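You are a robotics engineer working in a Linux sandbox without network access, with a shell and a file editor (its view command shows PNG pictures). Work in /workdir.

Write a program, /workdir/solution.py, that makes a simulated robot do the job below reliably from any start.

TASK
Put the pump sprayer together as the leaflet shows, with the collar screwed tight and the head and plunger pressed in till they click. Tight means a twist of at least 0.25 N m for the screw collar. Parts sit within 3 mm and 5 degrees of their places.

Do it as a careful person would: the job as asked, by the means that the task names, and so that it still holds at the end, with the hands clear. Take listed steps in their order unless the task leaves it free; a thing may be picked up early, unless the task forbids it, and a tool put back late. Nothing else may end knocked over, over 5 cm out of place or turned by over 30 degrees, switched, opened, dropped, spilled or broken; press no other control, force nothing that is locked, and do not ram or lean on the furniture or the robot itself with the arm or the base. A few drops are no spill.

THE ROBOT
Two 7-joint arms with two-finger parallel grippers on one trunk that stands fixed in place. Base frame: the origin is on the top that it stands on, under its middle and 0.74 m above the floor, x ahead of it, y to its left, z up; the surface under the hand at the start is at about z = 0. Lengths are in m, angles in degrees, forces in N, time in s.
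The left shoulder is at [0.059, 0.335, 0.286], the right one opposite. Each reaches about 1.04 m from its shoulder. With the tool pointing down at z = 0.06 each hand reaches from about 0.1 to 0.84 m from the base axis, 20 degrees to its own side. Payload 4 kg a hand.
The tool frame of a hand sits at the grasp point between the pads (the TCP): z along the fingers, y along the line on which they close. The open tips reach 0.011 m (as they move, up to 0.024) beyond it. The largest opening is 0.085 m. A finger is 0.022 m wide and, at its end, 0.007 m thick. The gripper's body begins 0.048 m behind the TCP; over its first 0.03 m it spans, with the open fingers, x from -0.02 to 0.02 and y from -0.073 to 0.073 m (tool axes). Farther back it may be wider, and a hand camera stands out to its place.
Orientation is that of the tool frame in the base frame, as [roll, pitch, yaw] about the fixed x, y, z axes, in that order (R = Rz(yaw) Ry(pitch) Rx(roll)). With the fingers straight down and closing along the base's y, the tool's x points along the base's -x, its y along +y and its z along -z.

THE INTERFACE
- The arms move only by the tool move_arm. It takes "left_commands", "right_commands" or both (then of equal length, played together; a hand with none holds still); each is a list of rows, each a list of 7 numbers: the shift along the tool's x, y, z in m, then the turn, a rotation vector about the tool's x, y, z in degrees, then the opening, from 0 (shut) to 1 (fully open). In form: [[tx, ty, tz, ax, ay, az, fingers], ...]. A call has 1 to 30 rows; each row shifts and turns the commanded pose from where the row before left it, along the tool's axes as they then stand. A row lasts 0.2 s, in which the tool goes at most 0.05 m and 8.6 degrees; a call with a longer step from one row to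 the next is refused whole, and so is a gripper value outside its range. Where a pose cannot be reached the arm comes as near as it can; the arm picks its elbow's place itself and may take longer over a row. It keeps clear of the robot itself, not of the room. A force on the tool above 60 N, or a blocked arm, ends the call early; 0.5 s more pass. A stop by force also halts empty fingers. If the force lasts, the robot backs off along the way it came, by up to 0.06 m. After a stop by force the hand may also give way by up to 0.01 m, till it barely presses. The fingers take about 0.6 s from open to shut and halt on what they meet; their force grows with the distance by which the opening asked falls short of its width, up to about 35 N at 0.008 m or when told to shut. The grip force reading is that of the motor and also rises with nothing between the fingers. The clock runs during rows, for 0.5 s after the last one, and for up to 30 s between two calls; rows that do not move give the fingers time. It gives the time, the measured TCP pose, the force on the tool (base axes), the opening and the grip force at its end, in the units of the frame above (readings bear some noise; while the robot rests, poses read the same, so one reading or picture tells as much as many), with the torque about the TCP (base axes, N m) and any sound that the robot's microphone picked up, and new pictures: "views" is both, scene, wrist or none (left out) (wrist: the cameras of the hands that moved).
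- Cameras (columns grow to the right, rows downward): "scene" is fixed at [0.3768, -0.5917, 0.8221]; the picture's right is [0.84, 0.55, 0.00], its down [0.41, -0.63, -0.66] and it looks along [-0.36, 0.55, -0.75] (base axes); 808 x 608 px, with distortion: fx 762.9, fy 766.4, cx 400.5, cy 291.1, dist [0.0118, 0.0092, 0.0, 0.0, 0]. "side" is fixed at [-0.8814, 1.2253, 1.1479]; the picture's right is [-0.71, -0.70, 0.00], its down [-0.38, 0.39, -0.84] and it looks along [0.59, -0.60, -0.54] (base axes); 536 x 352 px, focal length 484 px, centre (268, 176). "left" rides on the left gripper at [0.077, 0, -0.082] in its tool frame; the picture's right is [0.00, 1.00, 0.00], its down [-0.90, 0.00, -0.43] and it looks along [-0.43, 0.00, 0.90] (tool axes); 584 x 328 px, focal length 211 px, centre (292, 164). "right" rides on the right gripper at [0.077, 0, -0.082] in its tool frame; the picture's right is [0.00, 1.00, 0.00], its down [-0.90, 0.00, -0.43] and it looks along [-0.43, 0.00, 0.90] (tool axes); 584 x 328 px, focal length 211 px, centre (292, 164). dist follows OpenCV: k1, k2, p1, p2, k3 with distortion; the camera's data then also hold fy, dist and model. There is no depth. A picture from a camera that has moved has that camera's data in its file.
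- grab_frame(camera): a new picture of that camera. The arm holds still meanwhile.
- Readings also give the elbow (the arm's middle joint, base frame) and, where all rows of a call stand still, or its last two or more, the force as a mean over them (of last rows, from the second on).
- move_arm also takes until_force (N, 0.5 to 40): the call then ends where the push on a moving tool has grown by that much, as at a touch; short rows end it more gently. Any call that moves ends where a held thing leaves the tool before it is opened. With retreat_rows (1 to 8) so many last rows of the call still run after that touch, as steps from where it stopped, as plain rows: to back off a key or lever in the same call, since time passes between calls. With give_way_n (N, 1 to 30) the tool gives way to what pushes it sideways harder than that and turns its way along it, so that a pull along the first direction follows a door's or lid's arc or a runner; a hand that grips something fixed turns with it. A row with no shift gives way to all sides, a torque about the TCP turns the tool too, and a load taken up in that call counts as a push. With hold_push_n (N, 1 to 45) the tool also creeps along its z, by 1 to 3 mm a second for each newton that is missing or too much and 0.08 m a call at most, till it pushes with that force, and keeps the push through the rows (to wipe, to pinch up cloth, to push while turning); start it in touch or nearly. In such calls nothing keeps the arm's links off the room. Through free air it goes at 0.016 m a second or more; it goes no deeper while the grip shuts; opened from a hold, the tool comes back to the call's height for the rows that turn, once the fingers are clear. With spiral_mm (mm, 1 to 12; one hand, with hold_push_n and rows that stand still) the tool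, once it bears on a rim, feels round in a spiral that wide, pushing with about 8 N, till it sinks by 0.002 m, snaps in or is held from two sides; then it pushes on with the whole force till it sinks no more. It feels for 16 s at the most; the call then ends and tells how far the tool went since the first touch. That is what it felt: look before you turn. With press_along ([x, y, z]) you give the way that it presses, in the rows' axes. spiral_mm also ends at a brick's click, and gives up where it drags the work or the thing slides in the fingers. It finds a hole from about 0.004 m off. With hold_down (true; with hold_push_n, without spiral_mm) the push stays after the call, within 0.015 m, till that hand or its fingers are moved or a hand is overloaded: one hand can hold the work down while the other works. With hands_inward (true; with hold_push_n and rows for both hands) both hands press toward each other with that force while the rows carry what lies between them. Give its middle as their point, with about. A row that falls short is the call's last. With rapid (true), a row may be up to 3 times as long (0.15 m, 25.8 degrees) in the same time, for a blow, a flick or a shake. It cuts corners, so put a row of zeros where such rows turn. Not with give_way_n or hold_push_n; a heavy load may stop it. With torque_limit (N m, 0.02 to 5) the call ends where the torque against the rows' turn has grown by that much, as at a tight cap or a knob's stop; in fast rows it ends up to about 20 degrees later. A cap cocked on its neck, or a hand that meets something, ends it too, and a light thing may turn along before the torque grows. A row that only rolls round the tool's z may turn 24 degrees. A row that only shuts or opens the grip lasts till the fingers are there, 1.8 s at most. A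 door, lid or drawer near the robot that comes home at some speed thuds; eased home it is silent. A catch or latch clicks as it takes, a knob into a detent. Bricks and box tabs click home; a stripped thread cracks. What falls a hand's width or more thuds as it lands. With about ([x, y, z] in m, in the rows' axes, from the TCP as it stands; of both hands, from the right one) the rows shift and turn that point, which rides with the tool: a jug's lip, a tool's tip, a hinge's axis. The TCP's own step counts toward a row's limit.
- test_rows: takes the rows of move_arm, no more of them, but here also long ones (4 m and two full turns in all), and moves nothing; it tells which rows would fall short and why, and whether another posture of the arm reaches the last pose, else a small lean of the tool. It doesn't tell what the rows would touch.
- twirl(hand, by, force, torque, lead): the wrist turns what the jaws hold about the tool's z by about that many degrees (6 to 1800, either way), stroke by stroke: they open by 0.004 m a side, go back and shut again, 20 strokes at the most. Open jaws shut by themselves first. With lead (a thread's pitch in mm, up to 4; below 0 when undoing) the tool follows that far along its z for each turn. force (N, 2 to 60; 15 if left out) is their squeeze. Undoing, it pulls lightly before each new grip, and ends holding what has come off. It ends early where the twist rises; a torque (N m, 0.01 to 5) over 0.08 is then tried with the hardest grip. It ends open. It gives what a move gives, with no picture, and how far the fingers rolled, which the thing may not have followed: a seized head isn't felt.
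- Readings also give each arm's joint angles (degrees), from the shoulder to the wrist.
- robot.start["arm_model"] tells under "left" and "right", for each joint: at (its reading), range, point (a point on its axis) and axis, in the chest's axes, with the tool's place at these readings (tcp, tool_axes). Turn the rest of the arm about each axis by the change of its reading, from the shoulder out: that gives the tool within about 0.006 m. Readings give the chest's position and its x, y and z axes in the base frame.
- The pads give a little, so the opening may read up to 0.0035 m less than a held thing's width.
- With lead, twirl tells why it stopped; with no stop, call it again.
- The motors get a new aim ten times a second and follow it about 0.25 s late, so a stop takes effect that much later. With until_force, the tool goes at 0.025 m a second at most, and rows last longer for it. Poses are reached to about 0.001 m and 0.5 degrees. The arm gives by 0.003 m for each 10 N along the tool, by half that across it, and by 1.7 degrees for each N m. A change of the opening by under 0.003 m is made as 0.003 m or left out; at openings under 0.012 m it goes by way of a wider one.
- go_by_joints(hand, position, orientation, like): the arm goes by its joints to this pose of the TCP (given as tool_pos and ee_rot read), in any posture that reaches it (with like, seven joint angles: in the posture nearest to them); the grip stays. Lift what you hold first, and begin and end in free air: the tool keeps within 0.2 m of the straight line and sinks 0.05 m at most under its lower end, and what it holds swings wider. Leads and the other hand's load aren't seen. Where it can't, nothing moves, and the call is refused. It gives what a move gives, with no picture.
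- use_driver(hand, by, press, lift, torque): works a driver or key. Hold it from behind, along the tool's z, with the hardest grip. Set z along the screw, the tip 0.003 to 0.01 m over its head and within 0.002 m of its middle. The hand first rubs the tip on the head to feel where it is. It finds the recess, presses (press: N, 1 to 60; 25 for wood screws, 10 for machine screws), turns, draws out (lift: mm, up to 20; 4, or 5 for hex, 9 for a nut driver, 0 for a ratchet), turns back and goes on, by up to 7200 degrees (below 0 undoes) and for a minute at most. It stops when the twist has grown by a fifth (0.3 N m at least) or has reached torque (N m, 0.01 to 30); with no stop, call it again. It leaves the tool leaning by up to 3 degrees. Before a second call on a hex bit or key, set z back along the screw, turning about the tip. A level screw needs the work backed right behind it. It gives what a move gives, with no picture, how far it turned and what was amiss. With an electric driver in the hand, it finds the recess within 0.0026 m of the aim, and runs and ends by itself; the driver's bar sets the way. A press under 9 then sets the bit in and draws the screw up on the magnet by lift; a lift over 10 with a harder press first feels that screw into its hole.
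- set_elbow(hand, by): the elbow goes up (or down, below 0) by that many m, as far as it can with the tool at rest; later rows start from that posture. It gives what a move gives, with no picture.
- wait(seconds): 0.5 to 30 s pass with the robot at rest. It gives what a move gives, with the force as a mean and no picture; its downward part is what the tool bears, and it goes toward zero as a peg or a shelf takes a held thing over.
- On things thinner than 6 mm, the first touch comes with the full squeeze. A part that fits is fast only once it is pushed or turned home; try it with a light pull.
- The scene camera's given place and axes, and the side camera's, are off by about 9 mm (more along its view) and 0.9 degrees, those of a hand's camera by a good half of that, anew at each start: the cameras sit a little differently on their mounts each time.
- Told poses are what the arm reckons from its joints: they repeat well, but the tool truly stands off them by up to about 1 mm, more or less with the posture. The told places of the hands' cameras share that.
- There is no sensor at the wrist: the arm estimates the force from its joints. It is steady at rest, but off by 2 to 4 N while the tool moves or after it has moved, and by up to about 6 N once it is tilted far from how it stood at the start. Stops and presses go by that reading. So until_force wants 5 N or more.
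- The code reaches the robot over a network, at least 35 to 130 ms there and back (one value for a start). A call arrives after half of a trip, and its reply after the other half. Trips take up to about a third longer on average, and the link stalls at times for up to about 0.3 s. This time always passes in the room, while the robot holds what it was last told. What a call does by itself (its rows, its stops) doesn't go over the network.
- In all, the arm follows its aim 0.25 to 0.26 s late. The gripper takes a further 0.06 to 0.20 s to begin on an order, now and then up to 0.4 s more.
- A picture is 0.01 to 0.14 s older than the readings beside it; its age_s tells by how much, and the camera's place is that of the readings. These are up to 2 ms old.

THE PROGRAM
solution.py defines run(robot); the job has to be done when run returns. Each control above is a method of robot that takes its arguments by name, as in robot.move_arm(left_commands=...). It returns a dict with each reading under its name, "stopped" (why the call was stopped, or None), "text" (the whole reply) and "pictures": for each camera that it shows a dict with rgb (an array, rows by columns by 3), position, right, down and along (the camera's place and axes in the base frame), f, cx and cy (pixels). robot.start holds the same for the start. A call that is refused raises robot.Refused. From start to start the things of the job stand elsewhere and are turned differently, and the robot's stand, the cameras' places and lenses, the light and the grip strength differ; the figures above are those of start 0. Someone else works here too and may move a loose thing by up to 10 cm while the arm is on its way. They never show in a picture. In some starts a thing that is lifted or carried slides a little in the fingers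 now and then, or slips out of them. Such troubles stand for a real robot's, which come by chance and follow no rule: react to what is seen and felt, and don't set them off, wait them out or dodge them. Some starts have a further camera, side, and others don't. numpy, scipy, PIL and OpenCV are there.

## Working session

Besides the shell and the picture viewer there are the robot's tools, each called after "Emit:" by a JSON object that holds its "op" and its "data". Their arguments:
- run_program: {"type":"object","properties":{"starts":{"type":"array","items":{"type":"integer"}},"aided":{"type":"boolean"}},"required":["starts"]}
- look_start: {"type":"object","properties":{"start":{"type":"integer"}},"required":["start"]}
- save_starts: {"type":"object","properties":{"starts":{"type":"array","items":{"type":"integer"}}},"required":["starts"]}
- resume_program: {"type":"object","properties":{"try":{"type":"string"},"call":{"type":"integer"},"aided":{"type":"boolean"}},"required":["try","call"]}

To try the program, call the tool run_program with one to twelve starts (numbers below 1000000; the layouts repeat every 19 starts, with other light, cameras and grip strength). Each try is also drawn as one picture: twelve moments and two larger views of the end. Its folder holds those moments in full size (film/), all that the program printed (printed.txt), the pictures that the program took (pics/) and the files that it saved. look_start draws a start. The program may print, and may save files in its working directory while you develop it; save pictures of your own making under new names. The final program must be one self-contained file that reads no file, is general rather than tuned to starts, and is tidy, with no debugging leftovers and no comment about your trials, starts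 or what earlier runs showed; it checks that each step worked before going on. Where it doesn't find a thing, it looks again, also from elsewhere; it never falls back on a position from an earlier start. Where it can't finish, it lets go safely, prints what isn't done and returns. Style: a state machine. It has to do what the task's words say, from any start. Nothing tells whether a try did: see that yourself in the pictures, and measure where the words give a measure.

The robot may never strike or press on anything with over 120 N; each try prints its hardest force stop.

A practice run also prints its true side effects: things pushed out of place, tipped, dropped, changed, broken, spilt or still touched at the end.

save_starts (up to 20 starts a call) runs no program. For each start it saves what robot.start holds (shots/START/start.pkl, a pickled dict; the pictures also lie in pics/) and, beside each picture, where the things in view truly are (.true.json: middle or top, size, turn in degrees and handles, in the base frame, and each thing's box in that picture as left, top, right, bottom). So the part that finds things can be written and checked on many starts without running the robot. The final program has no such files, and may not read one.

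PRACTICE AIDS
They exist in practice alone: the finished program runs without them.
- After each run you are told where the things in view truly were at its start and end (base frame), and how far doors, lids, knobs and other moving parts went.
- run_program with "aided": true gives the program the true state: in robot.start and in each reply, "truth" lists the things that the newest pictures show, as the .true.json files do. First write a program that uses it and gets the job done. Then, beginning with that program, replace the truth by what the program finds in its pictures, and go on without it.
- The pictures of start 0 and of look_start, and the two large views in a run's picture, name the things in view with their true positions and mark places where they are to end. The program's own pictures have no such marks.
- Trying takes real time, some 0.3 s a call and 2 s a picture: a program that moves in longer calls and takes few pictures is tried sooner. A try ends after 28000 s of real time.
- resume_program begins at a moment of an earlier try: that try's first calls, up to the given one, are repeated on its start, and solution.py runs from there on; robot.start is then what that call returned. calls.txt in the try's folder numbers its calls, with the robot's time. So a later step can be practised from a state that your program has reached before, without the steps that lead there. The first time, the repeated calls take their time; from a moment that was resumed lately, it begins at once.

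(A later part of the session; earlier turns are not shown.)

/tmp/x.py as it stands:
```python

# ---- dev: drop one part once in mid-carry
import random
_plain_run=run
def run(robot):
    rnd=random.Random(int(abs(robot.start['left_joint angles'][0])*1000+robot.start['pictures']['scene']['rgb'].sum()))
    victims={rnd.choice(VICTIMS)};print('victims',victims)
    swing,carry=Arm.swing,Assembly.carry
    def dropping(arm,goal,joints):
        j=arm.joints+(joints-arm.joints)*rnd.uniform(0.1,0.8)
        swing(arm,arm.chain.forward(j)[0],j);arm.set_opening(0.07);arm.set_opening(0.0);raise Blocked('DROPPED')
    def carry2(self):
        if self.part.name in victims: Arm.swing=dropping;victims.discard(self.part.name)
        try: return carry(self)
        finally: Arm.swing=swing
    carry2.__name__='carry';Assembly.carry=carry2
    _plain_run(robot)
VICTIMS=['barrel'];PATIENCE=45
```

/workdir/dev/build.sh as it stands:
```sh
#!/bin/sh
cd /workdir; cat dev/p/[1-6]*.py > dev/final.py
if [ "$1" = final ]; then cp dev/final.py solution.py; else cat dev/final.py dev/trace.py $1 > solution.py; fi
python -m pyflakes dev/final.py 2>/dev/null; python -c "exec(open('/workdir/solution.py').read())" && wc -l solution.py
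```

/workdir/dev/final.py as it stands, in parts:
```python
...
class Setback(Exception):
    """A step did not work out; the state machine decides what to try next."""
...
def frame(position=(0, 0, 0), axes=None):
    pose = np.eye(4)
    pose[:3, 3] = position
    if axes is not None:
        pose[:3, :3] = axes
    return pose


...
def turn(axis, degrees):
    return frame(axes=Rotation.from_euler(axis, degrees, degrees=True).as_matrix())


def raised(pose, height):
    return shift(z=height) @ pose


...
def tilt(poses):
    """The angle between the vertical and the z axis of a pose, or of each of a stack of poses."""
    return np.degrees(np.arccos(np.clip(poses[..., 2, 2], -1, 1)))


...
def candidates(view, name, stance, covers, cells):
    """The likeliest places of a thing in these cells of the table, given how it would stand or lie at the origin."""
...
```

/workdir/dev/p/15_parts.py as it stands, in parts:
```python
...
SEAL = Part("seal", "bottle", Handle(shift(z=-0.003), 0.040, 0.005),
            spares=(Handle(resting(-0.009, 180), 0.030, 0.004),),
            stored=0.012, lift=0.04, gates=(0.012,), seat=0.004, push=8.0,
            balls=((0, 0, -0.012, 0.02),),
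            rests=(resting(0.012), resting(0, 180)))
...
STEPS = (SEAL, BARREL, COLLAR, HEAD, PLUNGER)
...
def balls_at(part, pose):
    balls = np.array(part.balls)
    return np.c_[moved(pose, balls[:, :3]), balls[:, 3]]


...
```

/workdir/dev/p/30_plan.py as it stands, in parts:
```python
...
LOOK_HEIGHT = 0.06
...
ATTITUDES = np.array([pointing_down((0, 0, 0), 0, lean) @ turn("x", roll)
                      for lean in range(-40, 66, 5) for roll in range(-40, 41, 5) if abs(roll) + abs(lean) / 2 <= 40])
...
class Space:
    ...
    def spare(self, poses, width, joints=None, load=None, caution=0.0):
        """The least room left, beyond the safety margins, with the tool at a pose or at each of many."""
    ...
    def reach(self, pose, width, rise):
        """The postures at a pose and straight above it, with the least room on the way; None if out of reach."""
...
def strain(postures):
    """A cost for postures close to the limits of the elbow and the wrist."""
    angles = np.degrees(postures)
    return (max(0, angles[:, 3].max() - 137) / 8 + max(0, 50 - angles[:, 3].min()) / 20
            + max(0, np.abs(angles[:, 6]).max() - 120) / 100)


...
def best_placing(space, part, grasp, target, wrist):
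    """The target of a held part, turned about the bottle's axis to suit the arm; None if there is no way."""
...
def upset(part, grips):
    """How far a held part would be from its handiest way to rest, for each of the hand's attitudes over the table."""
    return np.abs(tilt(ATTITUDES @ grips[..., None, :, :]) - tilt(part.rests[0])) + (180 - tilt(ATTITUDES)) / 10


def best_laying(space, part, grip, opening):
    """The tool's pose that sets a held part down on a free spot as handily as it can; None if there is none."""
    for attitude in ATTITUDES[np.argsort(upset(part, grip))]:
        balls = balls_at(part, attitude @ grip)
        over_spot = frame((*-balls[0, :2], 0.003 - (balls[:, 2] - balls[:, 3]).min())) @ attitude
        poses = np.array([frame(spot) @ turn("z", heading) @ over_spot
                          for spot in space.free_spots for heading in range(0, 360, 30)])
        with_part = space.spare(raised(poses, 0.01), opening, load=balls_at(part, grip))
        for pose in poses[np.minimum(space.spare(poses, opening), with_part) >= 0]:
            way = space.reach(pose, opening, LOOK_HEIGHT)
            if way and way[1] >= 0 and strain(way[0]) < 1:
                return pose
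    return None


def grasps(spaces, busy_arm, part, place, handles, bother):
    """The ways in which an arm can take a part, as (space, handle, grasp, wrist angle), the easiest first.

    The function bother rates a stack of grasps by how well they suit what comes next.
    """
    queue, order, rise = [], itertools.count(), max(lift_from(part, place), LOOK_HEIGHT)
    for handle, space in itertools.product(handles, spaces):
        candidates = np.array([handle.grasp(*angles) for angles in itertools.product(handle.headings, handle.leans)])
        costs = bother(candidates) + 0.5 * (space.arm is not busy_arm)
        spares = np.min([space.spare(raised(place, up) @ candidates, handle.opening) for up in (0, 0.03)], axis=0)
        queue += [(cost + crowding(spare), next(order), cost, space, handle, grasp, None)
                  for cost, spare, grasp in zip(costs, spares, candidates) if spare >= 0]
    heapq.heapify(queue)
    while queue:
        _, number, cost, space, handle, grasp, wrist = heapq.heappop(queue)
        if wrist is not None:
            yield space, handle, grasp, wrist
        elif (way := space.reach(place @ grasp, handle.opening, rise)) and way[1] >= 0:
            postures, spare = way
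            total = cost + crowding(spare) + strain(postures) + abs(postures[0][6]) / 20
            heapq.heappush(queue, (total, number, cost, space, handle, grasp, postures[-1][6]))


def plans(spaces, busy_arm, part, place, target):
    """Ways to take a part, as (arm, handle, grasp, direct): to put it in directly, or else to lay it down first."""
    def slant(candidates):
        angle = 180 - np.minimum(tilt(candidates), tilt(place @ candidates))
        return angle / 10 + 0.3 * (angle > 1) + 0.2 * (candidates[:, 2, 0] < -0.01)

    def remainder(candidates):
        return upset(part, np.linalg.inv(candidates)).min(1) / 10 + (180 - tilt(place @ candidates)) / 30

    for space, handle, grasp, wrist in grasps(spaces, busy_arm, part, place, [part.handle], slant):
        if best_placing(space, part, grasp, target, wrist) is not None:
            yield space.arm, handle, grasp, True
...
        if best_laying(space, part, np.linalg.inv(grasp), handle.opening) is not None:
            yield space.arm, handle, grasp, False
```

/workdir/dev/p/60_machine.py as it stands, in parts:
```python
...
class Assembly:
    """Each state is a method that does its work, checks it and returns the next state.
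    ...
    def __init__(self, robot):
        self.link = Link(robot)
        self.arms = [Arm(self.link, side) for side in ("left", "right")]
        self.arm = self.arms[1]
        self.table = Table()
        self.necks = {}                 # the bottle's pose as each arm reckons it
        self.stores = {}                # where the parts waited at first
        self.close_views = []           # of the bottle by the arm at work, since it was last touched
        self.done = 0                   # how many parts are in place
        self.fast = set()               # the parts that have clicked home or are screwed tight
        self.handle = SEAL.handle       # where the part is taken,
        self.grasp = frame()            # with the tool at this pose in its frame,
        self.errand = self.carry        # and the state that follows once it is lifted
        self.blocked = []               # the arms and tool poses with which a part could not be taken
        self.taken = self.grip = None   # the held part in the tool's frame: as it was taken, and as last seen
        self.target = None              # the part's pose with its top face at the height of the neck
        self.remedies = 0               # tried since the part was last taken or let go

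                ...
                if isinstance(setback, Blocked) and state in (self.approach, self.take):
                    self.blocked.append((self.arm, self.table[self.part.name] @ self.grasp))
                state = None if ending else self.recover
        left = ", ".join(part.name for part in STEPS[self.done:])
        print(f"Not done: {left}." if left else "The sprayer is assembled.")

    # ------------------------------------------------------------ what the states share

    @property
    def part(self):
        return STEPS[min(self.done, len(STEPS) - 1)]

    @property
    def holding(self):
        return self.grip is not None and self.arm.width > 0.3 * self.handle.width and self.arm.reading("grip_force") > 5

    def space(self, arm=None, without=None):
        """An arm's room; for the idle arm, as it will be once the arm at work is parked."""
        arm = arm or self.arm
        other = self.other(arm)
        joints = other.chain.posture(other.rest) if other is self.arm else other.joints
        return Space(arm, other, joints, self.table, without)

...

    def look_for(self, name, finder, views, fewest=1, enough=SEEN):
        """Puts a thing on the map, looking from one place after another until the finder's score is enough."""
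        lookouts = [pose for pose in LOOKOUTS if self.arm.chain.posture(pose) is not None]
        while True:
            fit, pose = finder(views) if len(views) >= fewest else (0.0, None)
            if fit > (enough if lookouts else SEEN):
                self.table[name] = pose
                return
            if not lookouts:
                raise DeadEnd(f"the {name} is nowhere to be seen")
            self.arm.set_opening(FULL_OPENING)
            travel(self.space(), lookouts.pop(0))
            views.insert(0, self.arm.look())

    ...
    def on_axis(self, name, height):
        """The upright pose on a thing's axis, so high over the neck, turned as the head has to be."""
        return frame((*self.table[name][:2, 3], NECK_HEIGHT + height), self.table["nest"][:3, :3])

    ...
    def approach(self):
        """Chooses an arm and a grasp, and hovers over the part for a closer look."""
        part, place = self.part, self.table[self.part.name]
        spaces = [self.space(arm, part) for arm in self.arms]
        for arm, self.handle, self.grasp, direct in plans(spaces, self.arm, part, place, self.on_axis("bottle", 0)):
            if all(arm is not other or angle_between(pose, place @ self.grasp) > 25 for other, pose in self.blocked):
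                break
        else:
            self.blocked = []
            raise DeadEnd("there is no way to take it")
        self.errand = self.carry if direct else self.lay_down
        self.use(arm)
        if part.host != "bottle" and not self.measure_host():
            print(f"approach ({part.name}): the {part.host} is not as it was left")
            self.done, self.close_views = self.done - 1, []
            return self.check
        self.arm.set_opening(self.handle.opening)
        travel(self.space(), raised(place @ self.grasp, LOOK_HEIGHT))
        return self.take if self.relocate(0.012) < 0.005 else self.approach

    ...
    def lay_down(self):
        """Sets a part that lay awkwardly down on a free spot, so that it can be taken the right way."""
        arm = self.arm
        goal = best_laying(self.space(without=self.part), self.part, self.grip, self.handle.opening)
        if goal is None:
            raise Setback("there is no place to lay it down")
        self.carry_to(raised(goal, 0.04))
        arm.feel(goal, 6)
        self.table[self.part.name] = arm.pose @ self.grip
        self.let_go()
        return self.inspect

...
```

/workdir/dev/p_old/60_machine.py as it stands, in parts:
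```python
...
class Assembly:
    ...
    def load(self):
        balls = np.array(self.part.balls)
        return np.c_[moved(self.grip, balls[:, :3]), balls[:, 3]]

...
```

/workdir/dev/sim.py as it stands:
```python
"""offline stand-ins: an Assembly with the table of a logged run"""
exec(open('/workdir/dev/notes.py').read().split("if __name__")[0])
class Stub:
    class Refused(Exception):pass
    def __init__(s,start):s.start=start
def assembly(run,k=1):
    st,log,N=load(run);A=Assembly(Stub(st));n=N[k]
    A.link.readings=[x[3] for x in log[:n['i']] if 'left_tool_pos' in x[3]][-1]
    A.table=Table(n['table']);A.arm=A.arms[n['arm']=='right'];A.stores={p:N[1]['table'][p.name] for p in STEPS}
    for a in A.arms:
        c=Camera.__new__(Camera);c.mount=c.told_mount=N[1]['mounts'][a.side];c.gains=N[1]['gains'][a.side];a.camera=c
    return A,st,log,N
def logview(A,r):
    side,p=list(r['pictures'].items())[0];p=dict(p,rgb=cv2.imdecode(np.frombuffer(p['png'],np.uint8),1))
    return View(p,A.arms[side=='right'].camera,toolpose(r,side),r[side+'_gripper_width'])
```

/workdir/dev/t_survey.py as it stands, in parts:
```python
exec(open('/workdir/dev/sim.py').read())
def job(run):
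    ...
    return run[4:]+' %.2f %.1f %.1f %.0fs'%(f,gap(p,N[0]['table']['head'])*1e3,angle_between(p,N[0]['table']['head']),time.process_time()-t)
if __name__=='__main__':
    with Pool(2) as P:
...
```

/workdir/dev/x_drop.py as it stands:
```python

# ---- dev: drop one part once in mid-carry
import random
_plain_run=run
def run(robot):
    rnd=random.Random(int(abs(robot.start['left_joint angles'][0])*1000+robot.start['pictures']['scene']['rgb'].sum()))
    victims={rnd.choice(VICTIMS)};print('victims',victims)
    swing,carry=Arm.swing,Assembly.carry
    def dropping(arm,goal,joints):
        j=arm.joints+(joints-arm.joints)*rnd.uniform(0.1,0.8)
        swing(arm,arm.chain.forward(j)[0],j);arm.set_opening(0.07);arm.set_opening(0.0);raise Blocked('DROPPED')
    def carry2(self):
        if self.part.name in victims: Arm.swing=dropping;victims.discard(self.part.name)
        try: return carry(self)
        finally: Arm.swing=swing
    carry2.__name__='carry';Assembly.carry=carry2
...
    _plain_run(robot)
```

```bash
cd /workdir && export OMP_NUM_THREADS=1; python - <<'E'
def sub(f,a,b,n=1):
    s=open(f).read();assert s.count(a)>=1,(f,a);open(f,'w').write(s.replace(a,b,n))
m='dev/p/60_machine.py';q='dev/p/30_plan.py'
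s=open(q).read();a=s.index('def best_laying');b=s.index('def grasps')
s=s[:a]+'''def layings(space, part, grip, opening):
    """The tool's poses that set a held part down on a free spot, beginning with its handiest way to rest."""
    for attitude in ATTITUDES[np.argsort(upset(part, grip))]:
        balls = balls_at(part, attitude @ grip)
        over_spot = frame((*-balls[0, :2], 0.003 - (balls[:, 2] - balls[:, 3]).min())) @ attitude
        poses = np.array([frame(spot) @ turn("z", heading) @ over_spot
                          for spot in space.free_spots for heading in range(0, 360, 45)])
        with_part = space.spare(raised(poses, 0.01), opening, load=balls_at(part, grip))
        for pose in poses[np.minimum(space.spare(poses, opening), with_part) >= 0]:
            way = space.reach(pose, opening, LOOK_HEIGHT)
            if way and way[1] >= 0 and strain(way[0]) < 1:
                yield pose


'''+s[b:]
a=s.index('def plans')
s=s[:a]+'''def direct_plans(spaces, busy_arm, part, place, target):
    """Ways to take a part so that it can be put in at once, as (arm, handle, grasp)."""
    def slant(candidates):
        angle = 180 - np.minimum(tilt(candidates), tilt(place @ candidates))
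        return angle / 10 + 0.3 * (angle > 1) + 0.2 * (candidates[:, 2, 0] < -0.01)

    for space, handle, grasp, wrist in grasps(spaces, busy_arm, part, place, [part.handle], slant):
        if best_placing(space, part, grasp, target, wrist) is not None:
            yield space.arm, handle, grasp


def laying_plans(spaces, busy_arm, part, place):
    """Ways to take a part so that it can be set down more handily, as (arm, handle, grasp)."""
    def remainder(candidates):
        return upset(part, np.linalg.inv(candidates)).min(1) / 10 + (180 - tilt(place @ candidates)) / 30

    for space, handle, grasp, _ in grasps(spaces, busy_arm, part, place, part.spares, remainder):
        if next(layings(space, part, np.linalg.inv(grasp), handle.opening), None) is not None:
            yield space.arm, handle, grasp

'''
open(q,'w').write(s)
sub(m,'''        spaces = [self.space(arm, part) for arm in self.arms]
        for arm, self.handle, self.grasp, direct in plans(spaces, self.arm, part, place, self.on_axis("bottle", 0)):
''','''        for arm, self.handle, self.grasp in itertools.chain(self.plans(place), self.plans(place, direct=False)):
''')
sub(m,'''        self.errand = self.carry if direct else self.lay_down
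''','')
sub(m,'''        self.errand = self.carry        # and the state that follows once it is lifted
''','')
sub(m,'''        self.handle = SEAL.handle       # where the part is taken,
        self.grasp = frame()            # with the tool at this pose in its frame,
''','''        self.handle = SEAL.handle       # where the part is taken,
        self.grasp = frame()            # with the tool at this pose in its frame
''')
sub(m,'''    def space(self, arm=None, without=None):''','''    @property
    def errand(self):
        """The state that follows once the part is lifted."""
        return self.carry if self.handle is self.part.handle else self.lay_down

    def space(self, arm=None, without=None):''')
sub(m,'''    def look_for(self,''','''    def plans(self, place, direct=True):
        spaces = [self.space(arm, self.part) for arm in self.arms]
        if direct:
            return direct_plans(spaces, self.arm, self.part, place, self.on_axis("bottle", 0))
        return laying_plans(spaces, self.arm, self.part, place)

    def look_for(self,''')
sub(m,'''        goal = best_laying(self.space(without=self.part), self.part, self.grip, self.handle.opening)
        if goal is None:
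            raise Setback("there is no place to lay it down")
''','''        ways = layings(self.space(without=self.part), self.part, self.grip, self.handle.opening)
        goals = list(itertools.islice(ways, 16))
        if not goals:
            raise Setback("there is no place to lay it down")
        goal = next((goal for goal in goals if any(self.plans(goal @ self.grip))), goals[0])
''')
E
cat > dev/t_plans.py <<'E'
exec(open('/workdir/dev/sim.py').read())
def chain(A,part):
    o=[];A.done=STEPS.index(part)
    for _ in range(4):
        place=A.table[part.name];t=time.process_time()
        r=next(itertools.chain(A.plans(place),A.plans(place,False)),None)
        if r is None:o.append('none');break
        arm,h,g=r;d=h is part.handle;o.append(f'{place[:3,3].round(2)} t{tilt(place):.0f} {arm.side[0]} {h.pose[:3,3]} tilt{180-tilt(place@g):.0f} direct={d} {time.process_time()-t:.0f}s')
        if d:break
        grip=np.linalg.inv(g);goals=list(itertools.islice(layings(A.space(arm,part),part,grip,h.opening),16));A.arm=arm
        laid=next((x for x in goals if any(A.plans(x@grip))),goals[0])@grip
        # let it settle into the nearest rest
        rest=min(part.rests if part.name!='barrel' and part.name!='plunger' else part.rests[:1],key=lambda r:-(r[2,:3]@laid[2,:3]))
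        R=Rotation.align_vectors([rest[2,:3]],[laid[2,:3]])[0].as_matrix();o[-1]+=' drop%.0f'%math.degrees(math.acos(min(1,rest[2,:3]@laid[2,:3])))
        A.table[part.name]=frame((*laid[:2,3],rest[2,3]),laid[:3,:3]@R.T)
    return '\n   '.join(o)
def job(a):
    run,i=a
    st,log,N=load(run);k=[k for k,n in enumerate(N) if n['i']==i][0]
    A,st,log,N=assembly(run,k);part=[p for p in STEPS if p.name==N[k]['part']][0]
    return run+'\n   '+chain(A,part)
def job2(a):
    run,name,k,xy,h=a;A,st,log,N=assembly(run,1);part=[p for p in STEPS if p.name==name][0]
    A.table[name]=frame((*xy,0))@turn('z',h)@part.rests[k]
    return str(a)+'\n   '+chain(A,part)
if __name__=='__main__':
  with Pool(2) as P:
    for o in P.imap(job,(('024_start205',100),('024_start205',131),('024_start202',87),('024_start204',88))):print(o,flush=True)
    for o in P.imap(job2,[('024_start200',*x) for x in (('seal',1,(0.2,0.13),0),('collar',1,(0.15,-0.13),0),('head',1,(0.3,-0.13),30),('head',2,(0.3,-0.13),0),('head',3,(0.3,-0.13),0),('plunger',0,(0.3,0.1),0),('plunger',0,(0.15,0.12),70))]):print(o,flush=True)
E
timeout 570 python dev/t_plans.py
```

```text
024_start205
   [ 0.05 -0.    0.02] t92 r [ 0.    0.   -0.06] tilt22 direct=False 3s drop28
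   [0.13 0.12 0.02] t83 r [ 0.     0.    -0.016] tilt27 direct=True 1s
024_start205
   [0.28 0.23 0.02] t83 l [ 0.     0.    -0.088] tilt6 direct=False 3s drop5
   [0.35 0.23 0.02] t83 r [ 0.     0.    -0.016] tilt14 direct=True 1s
024_start202
   [ 0.3  -0.05  0.02] t83 r [ 0.     0.    -0.145] tilt6 direct=False 2s drop5
   [0.13 0.19 0.02] t83 r [ 0.     0.    -0.016] tilt14 direct=True 1s
024_start204
   [0.3  0.02 0.03] t79 r [ 0.    0.   -0.12] tilt20 direct=False 2s drop28
   [ 0.35 -0.24  0.02] t83 l [ 0.     0.    -0.016] tilt33 direct=True 1s
('024_start200', 'seal', 1, (0.2, 0.13), 0)
   [0.2  0.13 0.  ] t180 r [ 0.     0.    -0.009] tilt20 direct=False 2s drop85
   [ 0.36 -0.17  0.  ] t180 r [ 0.     0.    -0.009] tilt40 direct=False 2s drop75
   [ 0.36 -0.17  0.01] t0 r [ 0.     0.    -0.003] tilt0 direct=True 1s
('024_start200', 'collar', 1, (0.15, -0.13), 0)
   [ 0.15 -0.13  0.  ] t180 l [ 0.     0.    -0.013] tilt40 direct=False 2s drop75
   [ 0.36 -0.26  0.02] t0 r [ 0.     0.    -0.009] tilt0 direct=True 2s
('024_start200', 'head', 1, (0.3, -0.13), 30)
   [ 0.3  -0.13  0.02] t90 r [ 0.058   0.     -0.0122] tilt30 direct=False 1s drop20
   [ 0.36 -0.18  0.03] t0 r [ 0.     0.    -0.012] tilt0 direct=True 0s
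('024_start200', 'head', 2, (0.3, -0.13), 0)
   [ 0.3  -0.13  0.02] t90 r [ 0.058   0.     -0.0122] tilt30 direct=False 1s drop20
   [ 0.36 -0.17  0.03] t0 r [ 0.     0.    -0.012] tilt0 direct=True 0s
('024_start200', 'head', 3, (0.3, -0.13), 0)
   [ 0.3  -0.13  0.  ] t180 l [ 0.034   0.     -0.0122] tilt30 direct=False 1s drop85
   [ 0.36 -0.2   0.03] t0 r [ 0.     0.    -0.012] tilt0 direct=True 0s
('024_start200', 'plunger', 0, (0.3, 0.1), 0)
   [0.3  0.1  0.02] t85 r [ 0.     0.    -0.009] tilt35 direct=True 1s
('024_start200', 'plunger', 0, (0.15, 0.12), 70)
   [0.15 0.12 0.02] t85 r [ 0.     0.    -0.009] tilt18 direct=True 1s
```

```bash
cd /workdir && python - <<'E'
s=open('dev/x_drop.py').read()
s=s.replace("""    _plain_run(robot)""","""    last=max(i for i,p in enumerate(STEPS) if p.name in victims);approach=Assembly.approach
    def approach2(self): return self.finish if self.done>last else approach(self)
    approach2.__name__='approach';Assembly.approach=approach2
    _plain_run(robot)""")
open('dev/x_drop.py','w').write(s)
E
cp dev/x_drop.py /tmp/x.py; echo "VICTIMS=['barrel','plunger','head','head','plunger','seal','collar'];PATIENCE=45" >> /tmp/x.py; dev/build.sh /tmp/x.py
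```

```text
1724 solution.py
```

Emit:
{"op": "run_program", "data": {"starts": [200,201,202,203,204,205,206,207,208,209,210,211], "aided": true}}

```text
start 200: the program ran to its end; ended at 280 s after 88 calls; force stops 0; side effects: none; picture: runs/025_start200/film.png
truly, at the start (base frame, m): neck seal middle [0.139, 0.11, 0.006], turned -58.0 degrees; pump barrel middle [0.23, 0.27, 0.092], turned -90.0 degrees; screw collar middle [0.11, -0.227, 0.011], turned -52.0 degrees; sprayer head middle [0.25, -0.248, 0.025], turned -90.0 degrees; pump plunger middle [0.23, 0.21, 0.099], turned -90.0 degrees; sprayer leaflet middle [0.531, 0.068, 0.133], turned -90.0 degrees; sprayer bottle middle [0.21, 0.0, 0.069], turned -90.0 degrees
truly, at the end (base frame, m): neck seal middle [0.209, 0.0, 0.127], turned 52.0 degrees; pump barrel middle [0.23, 0.27, 0.092], turned -90.0 degrees; screw collar middle [0.11, -0.227, 0.011], turned -52.0 degrees; sprayer head middle [0.25, -0.248, 0.025], turned -90.0 degrees; pump plunger middle [0.23, 0.21, 0.099], turned -90.0 degrees; glass polish tub middle [0.58, 0.52, 0.045], turned -72.0 degrees
victims {'seal'}
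carry (seal): DROPPED
Not done: barrel, collar, head, plunger.

start 201: the program ran to its end; ended at 652 s after 208 calls; force stops 0; side effects: none; picture: runs/025_start201/film.png
truly, at the start (base frame, m): neck seal middle [0.168, 0.168, 0.006], turned -108.0 degrees; pump barrel middle [0.23, 0.27, 0.092], turned -90.0 degrees; screw collar middle [0.129, -0.101, 0.011], turned -94.0 degrees; sprayer head middle [0.25, -0.248, 0.025], turned -90.0 degrees; pump plunger middle [0.23, 0.21, 0.099], turned -90.0 degrees; sprayer leaflet middle [0.404, -0.103, 0.133], turned -90.0 degrees; sprayer bottle middle [0.21, 0.0, 0.069], turned -90.0 degrees; glass polish tub middle [0.58, 0.52, 0.045], turned -72.0 degrees
truly, at the end (base frame, m): neck seal middle [0.21, 0.0, 0.127], turned -135.0 degrees; pump barrel middle [0.211, 0.0, 0.095], turned -99.0 degrees; screw collar middle [0.21, 0.0, 0.13], turned -97.0 degrees; sprayer head middle [0.211, 0.002, 0.156], turned -91.0 degrees; pump plunger middle [0.211, 0.0, 0.142], turned 81.0 degrees; glass polish tub middle [0.58, 0.52, 0.045], turned -72.0 degrees
victims {'plunger'}
carry (plunger): DROPPED
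The sprayer is assembled.

start 202: the program ran to its end; ended at 803 s after 262 calls; force stops 0; side effects: none; picture: runs/025_start202/film.png
truly, at the start (base frame, m): neck seal middle [0.055, 0.111, 0.006], turned -81.0 degrees; pump barrel middle [0.23, 0.27, 0.092], turned -90.0 degrees; screw collar middle [0.034, -0.103, 0.011], turned -82.0 degrees; sprayer head middle [0.25, -0.248, 0.025], turned -90.0 degrees; pump plunger middle [0.23, 0.21, 0.099], turned -90.0 degrees; sprayer leaflet middle [0.452, -0.031, 0.133], turned -74.0 degrees; glass polish tub middle [0.58, 0.52, 0.045], turned -72.0 degrees; sprayer bottle middle [0.21, 0.0, 0.069], turned -90.0 degrees
truly, at the end (base frame, m): neck seal middle [0.211, 0.0, 0.127], turned -107.0 degrees; pump barrel middle [0.212, 0.0, 0.095], turned -93.0 degrees; screw collar middle [0.21, 0.0, 0.13], turned -65.0 degrees; sprayer head middle [0.212, 0.003, 0.156], turned -91.0 degrees; pump plunger middle [0.212, 0.0, 0.142], turned 158.0 degrees; glass polish tub middle [0.58, 0.52, 0.045], turned -72.0 degrees
victims {'plunger'}
take (seal): it is not where it was last seen
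carry (plunger): DROPPED
lift (plunger): it has slipped out of the fingers
The sprayer is assembled.

start 203: the program ran to its end; ended at 238 s after 74 calls; force stops 0; side effects: none; picture: runs/025_start203/film.png
truly, at the start (base frame, m): neck seal middle [0.115, 0.158, 0.006], turned -56.0 degrees; pump barrel middle [0.23, 0.27, 0.092], turned -90.0 degrees; screw collar middle [0.167, -0.179, 0.011], turned -122.0 degrees; sprayer head middle [0.25, -0.248, 0.025], turned -90.0 degrees; pump plunger middle [0.23, 0.21, 0.099], turned -90.0 degrees; sprayer leaflet middle [0.482, 0.116, 0.133], turned -72.0 degrees; sprayer bottle middle [0.21, 0.0, 0.069], turned -90.0 degrees; glass polish tub middle [0.58, 0.52, 0.045], turned -72.0 degrees
truly, at the end (base frame, m): neck seal middle [0.139, 0.327, 0.006], turned 103.0 degrees; pump barrel middle [0.23, 0.27, 0.092], turned -90.0 degrees; screw collar middle [0.167, -0.179, 0.011], turned -122.0 degrees; sprayer head middle [0.25, -0.248, 0.025], turned -90.0 degrees; pump plunger middle [0.23, 0.21, 0.099], turned -90.0 degrees; glass polish tub middle [0.58, 0.52, 0.045], turned -72.0 degrees
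victims {'seal'}
carry (seal): DROPPED
inspect (seal): there is no room to look at it
inspect (seal): there is no room to look at it
Not done: seal, barrel, collar, head, plunger.

start 204: the program ran to its end; ended at 693 s after 185 calls; force stops 0; side effects: pump collar on the floor; picture: runs/025_start204/film.png
truly, at the start (base frame, m): neck seal middle [0.13, 0.23, 0.006], turned -97.0 degrees; pump barrel middle [0.23, 0.27, 0.092], turned -90.0 degrees; screw collar middle [0.111, -0.144, 0.011], turned -113.0 degrees; sprayer head middle [0.25, -0.248, 0.025], turned -90.0 degrees; pump plunger middle [0.23, 0.21, 0.099], turned -90.0 degrees; sprayer leaflet middle [0.394, 0.057, 0.133], turned -90.0 degrees; sprayer bottle middle [0.21, 0.0, 0.069], turned -90.0 degrees
truly, at the end (base frame, m): neck seal middle [0.21, 0.0, 0.127], turned -111.0 degrees; pump barrel middle [0.211, -0.001, 0.095], turned -100.0 degrees; screw collar middle [-0.419, -3.305, -0.833], turned -62.0 degrees; sprayer head middle [0.251, -0.248, 0.025], turned -90.0 degrees; pump plunger middle [0.23, 0.21, 0.099], turned -90.0 degrees; glass polish tub middle [0.58, 0.52, 0.045], turned -72.0 degrees
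victims {'collar'}
approach (collar): it is not where it was last seen
carry (collar): DROPPED
inspect (collar): it is not where it seemed to be
inspect (collar): it is not where it seemed to be
Not done: collar, head, plunger.

start 205: the program ran to its end; ended at 657 s after 176 calls; force stops 0; side effects: none; picture: runs/025_start205/film.png
truly, at the start (base frame, m): neck seal middle [0.152, 0.093, 0.006], turned -56.0 degrees; pump barrel middle [0.23, 0.22, 0.092], turned -90.0 degrees; screw collar middle [0.05, -0.132, 0.011], turned -96.0 degrees; sprayer head middle [0.25, -0.298, 0.025], turned -90.0 degrees; pump plunger middle [0.23, 0.16, 0.099], turned -90.0 degrees; sprayer leaflet middle [0.418, -0.059, 0.133], turned -81.0 degrees; sprayer bottle middle [0.21, -0.05, 0.069], turned -90.0 degrees; glass polish tub middle [0.58, 0.47, 0.045], turned -72.0 degrees
truly, at the end (base frame, m): neck seal middle [0.211, -0.05, 0.127], turned -64.0 degrees; pump barrel middle [0.211, -0.05, 0.095], turned -98.0 degrees; screw collar middle [0.21, -0.05, 0.13], turned -75.0 degrees; sprayer head middle [0.299, -0.066, 0.02], turned -88.0 degrees; pump plunger middle [0.23, 0.16, 0.099], turned -90.0 degrees
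victims {'head'}
carry (head): DROPPED
approach (head): there is no way to take it
approach (head): there is no way to take it
Not done: head, plunger.

start 206: the program ran to its end; ended at 293 s after 89 calls; force stops 0; side effects: none; picture: runs/025_start206/film.png
truly, at the start (base frame, m): neck seal middle [0.038, 0.217, 0.006], turned -113.0 degrees; pump barrel middle [0.23, 0.27, 0.092], turned -90.0 degrees; screw collar middle [0.034, -0.193, 0.011], turned -76.0 degrees; sprayer head middle [0.25, -0.248, 0.025], turned -90.0 degrees; pump plunger middle [0.23, 0.21, 0.099], turned -90.0 degrees; sprayer leaflet middle [0.451, -0.062, 0.133], turned -73.0 degrees; sprayer bottle middle [0.21, 0.0, 0.069], turned -90.0 degrees
truly, at the end (base frame, m): neck seal middle [0.21, 0.0, 0.127], turned 8.0 degrees; pump barrel middle [0.23, 0.27, 0.092], turned -90.0 degrees; screw collar middle [0.034, -0.193, 0.011], turned -76.0 degrees; sprayer head middle [0.25, -0.248, 0.025], turned -90.0 degrees; pump plunger middle [0.23, 0.21, 0.099], turned -90.0 degrees; glass polish tub middle [0.58, 0.52, 0.045], turned -72.0 degrees
victims {'seal'}
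carry (seal): DROPPED
Not done: barrel, collar, head, plunger.

start 207: the program ran to its end; ended at 673 s after 225 calls; force stops 0; side effects: none; picture: runs/025_start207/film.png
truly, at the start (base frame, m): neck seal middle [0.141, 0.185, 0.006], turned -93.0 degrees; pump barrel middle [0.23, 0.27, 0.092], turned -90.0 degrees; screw collar middle [0.166, -0.161, 0.011], turned -62.0 degrees; sprayer head middle [0.25, -0.248, 0.025], turned -90.0 degrees; pump plunger middle [0.23, 0.21, 0.099], turned -90.0 degrees; sprayer leaflet middle [0.479, -0.026, 0.133], turned -71.0 degrees; sprayer bottle middle [0.21, 0.0, 0.069], turned -90.0 degrees
truly, at the end (base frame, m): 
victims {'collar'}
carry (collar): DROPPED
lay_down (collar): the left arm has no free way
lay_down (collar): the left arm has no free way
lay_down (collar): the left arm has no free way
lay_down (collar): the left arm has no free way
lay_down (collar): the left arm has no free way
lay_down (collar): the left arm has no free way
take (collar): it is not where it was last seen
Not done: collar, head, plunger.

start 208: the program ran to its end; ended at 995 s after 291 calls; force stops 0; side effects: none; picture: runs/025_start208/film.png
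truly, at the start (base frame, m): neck seal middle [0.039, 0.197, 0.006], turned -101.0 degrees; pump barrel middle [0.23, 0.27, 0.092], turned -90.0 degrees; screw collar middle [0.089, -0.16, 0.011], turned -78.0 degrees; sprayer head middle [0.25, -0.248, 0.025], turned -90.0 degrees; pump plunger middle [0.23, 0.21, 0.099], turned -90.0 degrees; sprayer leaflet middle [0.453, 0.074, 0.133], turned -109.0 degrees; sprayer bottle middle [0.21, 0.0, 0.069], turned -90.0 degrees; glass polish tub middle [0.58, 0.52, 0.045], turned -72.0 degrees
truly, at the end (base frame, m): neck seal middle [0.216, -0.026, 0.144], turned -138.0 degrees; pump barrel middle [0.216, -0.026, 0.112], turned -98.0 degrees; screw collar middle [0.216, -0.026, 0.147], turned -57.0 degrees; sprayer head middle [0.216, -0.024, 0.179], turned -98.0 degrees; pump plunger middle [0.23, 0.21, 0.099], turned -90.0 degrees; glass polish tub middle [0.58, 0.52, 0.045], turned -72.0 degrees
victims {'plunger'}
lift (barrel): it has slipped out of the fingers
lift (head): it has slipped out of the fingers
lift (head): it has slipped out of the fingers
check (head): it is not on the bottle
search (head): the head is nowhere to be seen
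Not done: head, plunger.

start 209: the program ran to its end; ended at 987 s after 283 calls; force stops 0; side effects: none; picture: runs/025_start209/film.png
truly, at the start (base frame, m): neck seal middle [0.061, 0.23, 0.006], turned -125.0 degrees; pump barrel middle [0.18, 0.32, 0.092], turned -90.0 degrees; screw collar middle [0.074, -0.215, 0.011], turned -102.0 degrees; sprayer head middle [0.2, -0.198, 0.025], turned -90.0 degrees; pump plunger middle [0.18, 0.26, 0.099], turned -90.0 degrees; sprayer leaflet middle [0.372, -0.073, 0.133], turned -87.0 degrees; glass polish tub middle [0.53, 0.57, 0.045], turned -72.0 degrees; sprayer bottle middle [0.16, 0.05, 0.069], turned -90.0 degrees
truly, at the end (base frame, m): neck seal middle [0.159, 0.05, 0.127], turned -149.0 degrees; pump barrel middle [0.159, 0.051, 0.095], turned -79.0 degrees; screw collar middle [0.16, 0.05, 0.13], turned -104.0 degrees; sprayer head middle [0.158, 0.053, 0.156], turned -90.0 degrees; pump plunger middle [0.014, 0.05, 0.013], turned 74.0 degrees; glass polish tub middle [0.53, 0.57, 0.045], turned -72.0 degrees
victims {'plunger'}
carry (plunger): DROPPED
lift (plunger): it has slipped out of the fingers
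lift (plunger): it has slipped out of the fingers
approach (plunger): there is no way to take it
Not done: plunger.

start 210: the program ran to its end; ended at 580 s after 161 calls; force stops 0; side effects: none; picture: runs/025_start210/film.png
truly, at the start (base frame, m): neck seal middle [0.095, 0.188, 0.006], turned -88.0 degrees; pump barrel middle [0.23, 0.27, 0.092], turned -90.0 degrees; screw collar middle [0.131, -0.245, 0.011], turned -59.0 degrees; sprayer head middle [0.25, -0.248, 0.025], turned -90.0 degrees; pump plunger middle [0.23, 0.21, 0.099], turned -90.0 degrees; sprayer leaflet middle [0.476, -0.063, 0.133], turned -97.0 degrees; sprayer bottle middle [0.21, 0.0, 0.069], turned -90.0 degrees
truly, at the end (base frame, m): neck seal middle [0.21, -0.001, 0.127], turned -120.0 degrees; pump barrel middle [0.21, -0.001, 0.095], turned -93.0 degrees; screw collar middle [0.21, 0.0, 0.13], turned -67.0 degrees; sprayer head middle [0.25, -0.248, 0.025], turned -90.0 degrees; pump plunger middle [0.23, 0.21, 0.099], turned -90.0 degrees; glass polish tub middle [0.58, 0.52, 0.045], turned -72.0 degrees
victims {'collar'}
carry (collar): DROPPED
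Not done: head, plunger.

start 211: the program ran to its end; ended at 558 s after 165 calls; force stops 0; side effects: none; picture: runs/025_start211/film.png
truly, at the start (base frame, m): neck seal middle [0.111, 0.189, 0.006], turned -61.0 degrees; pump barrel middle [0.23, 0.27, 0.092], turned -90.0 degrees; screw collar middle [0.132, -0.137, 0.011], turned -85.0 degrees; sprayer head middle [0.25, -0.248, 0.025], turned -90.0 degrees; pump plunger middle [0.23, 0.21, 0.099], turned -90.0 degrees; sprayer leaflet middle [0.483, -0.043, 0.133], turned -74.0 degrees; glass polish tub middle [0.58, 0.52, 0.045], turned -72.0 degrees; sprayer bottle middle [0.21, 0.0, 0.069], turned -90.0 degrees
truly, at the end (base frame, m): neck seal middle [0.21, 0.0, 0.127], turned -85.0 degrees; pump barrel middle [0.21, 0.0, 0.095], turned -98.0 degrees; screw collar middle [0.21, 0.0, 0.13], turned -68.0 degrees; sprayer head middle [0.25, -0.248, 0.025], turned -90.0 degrees; pump plunger middle [0.23, 0.21, 0.099], turned -90.0 degrees; glass polish tub middle [0.58, 0.52, 0.045], turned -72.0 degrees
victims {'collar'}
carry (collar): DROPPED
Not done: head, plunger.
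```

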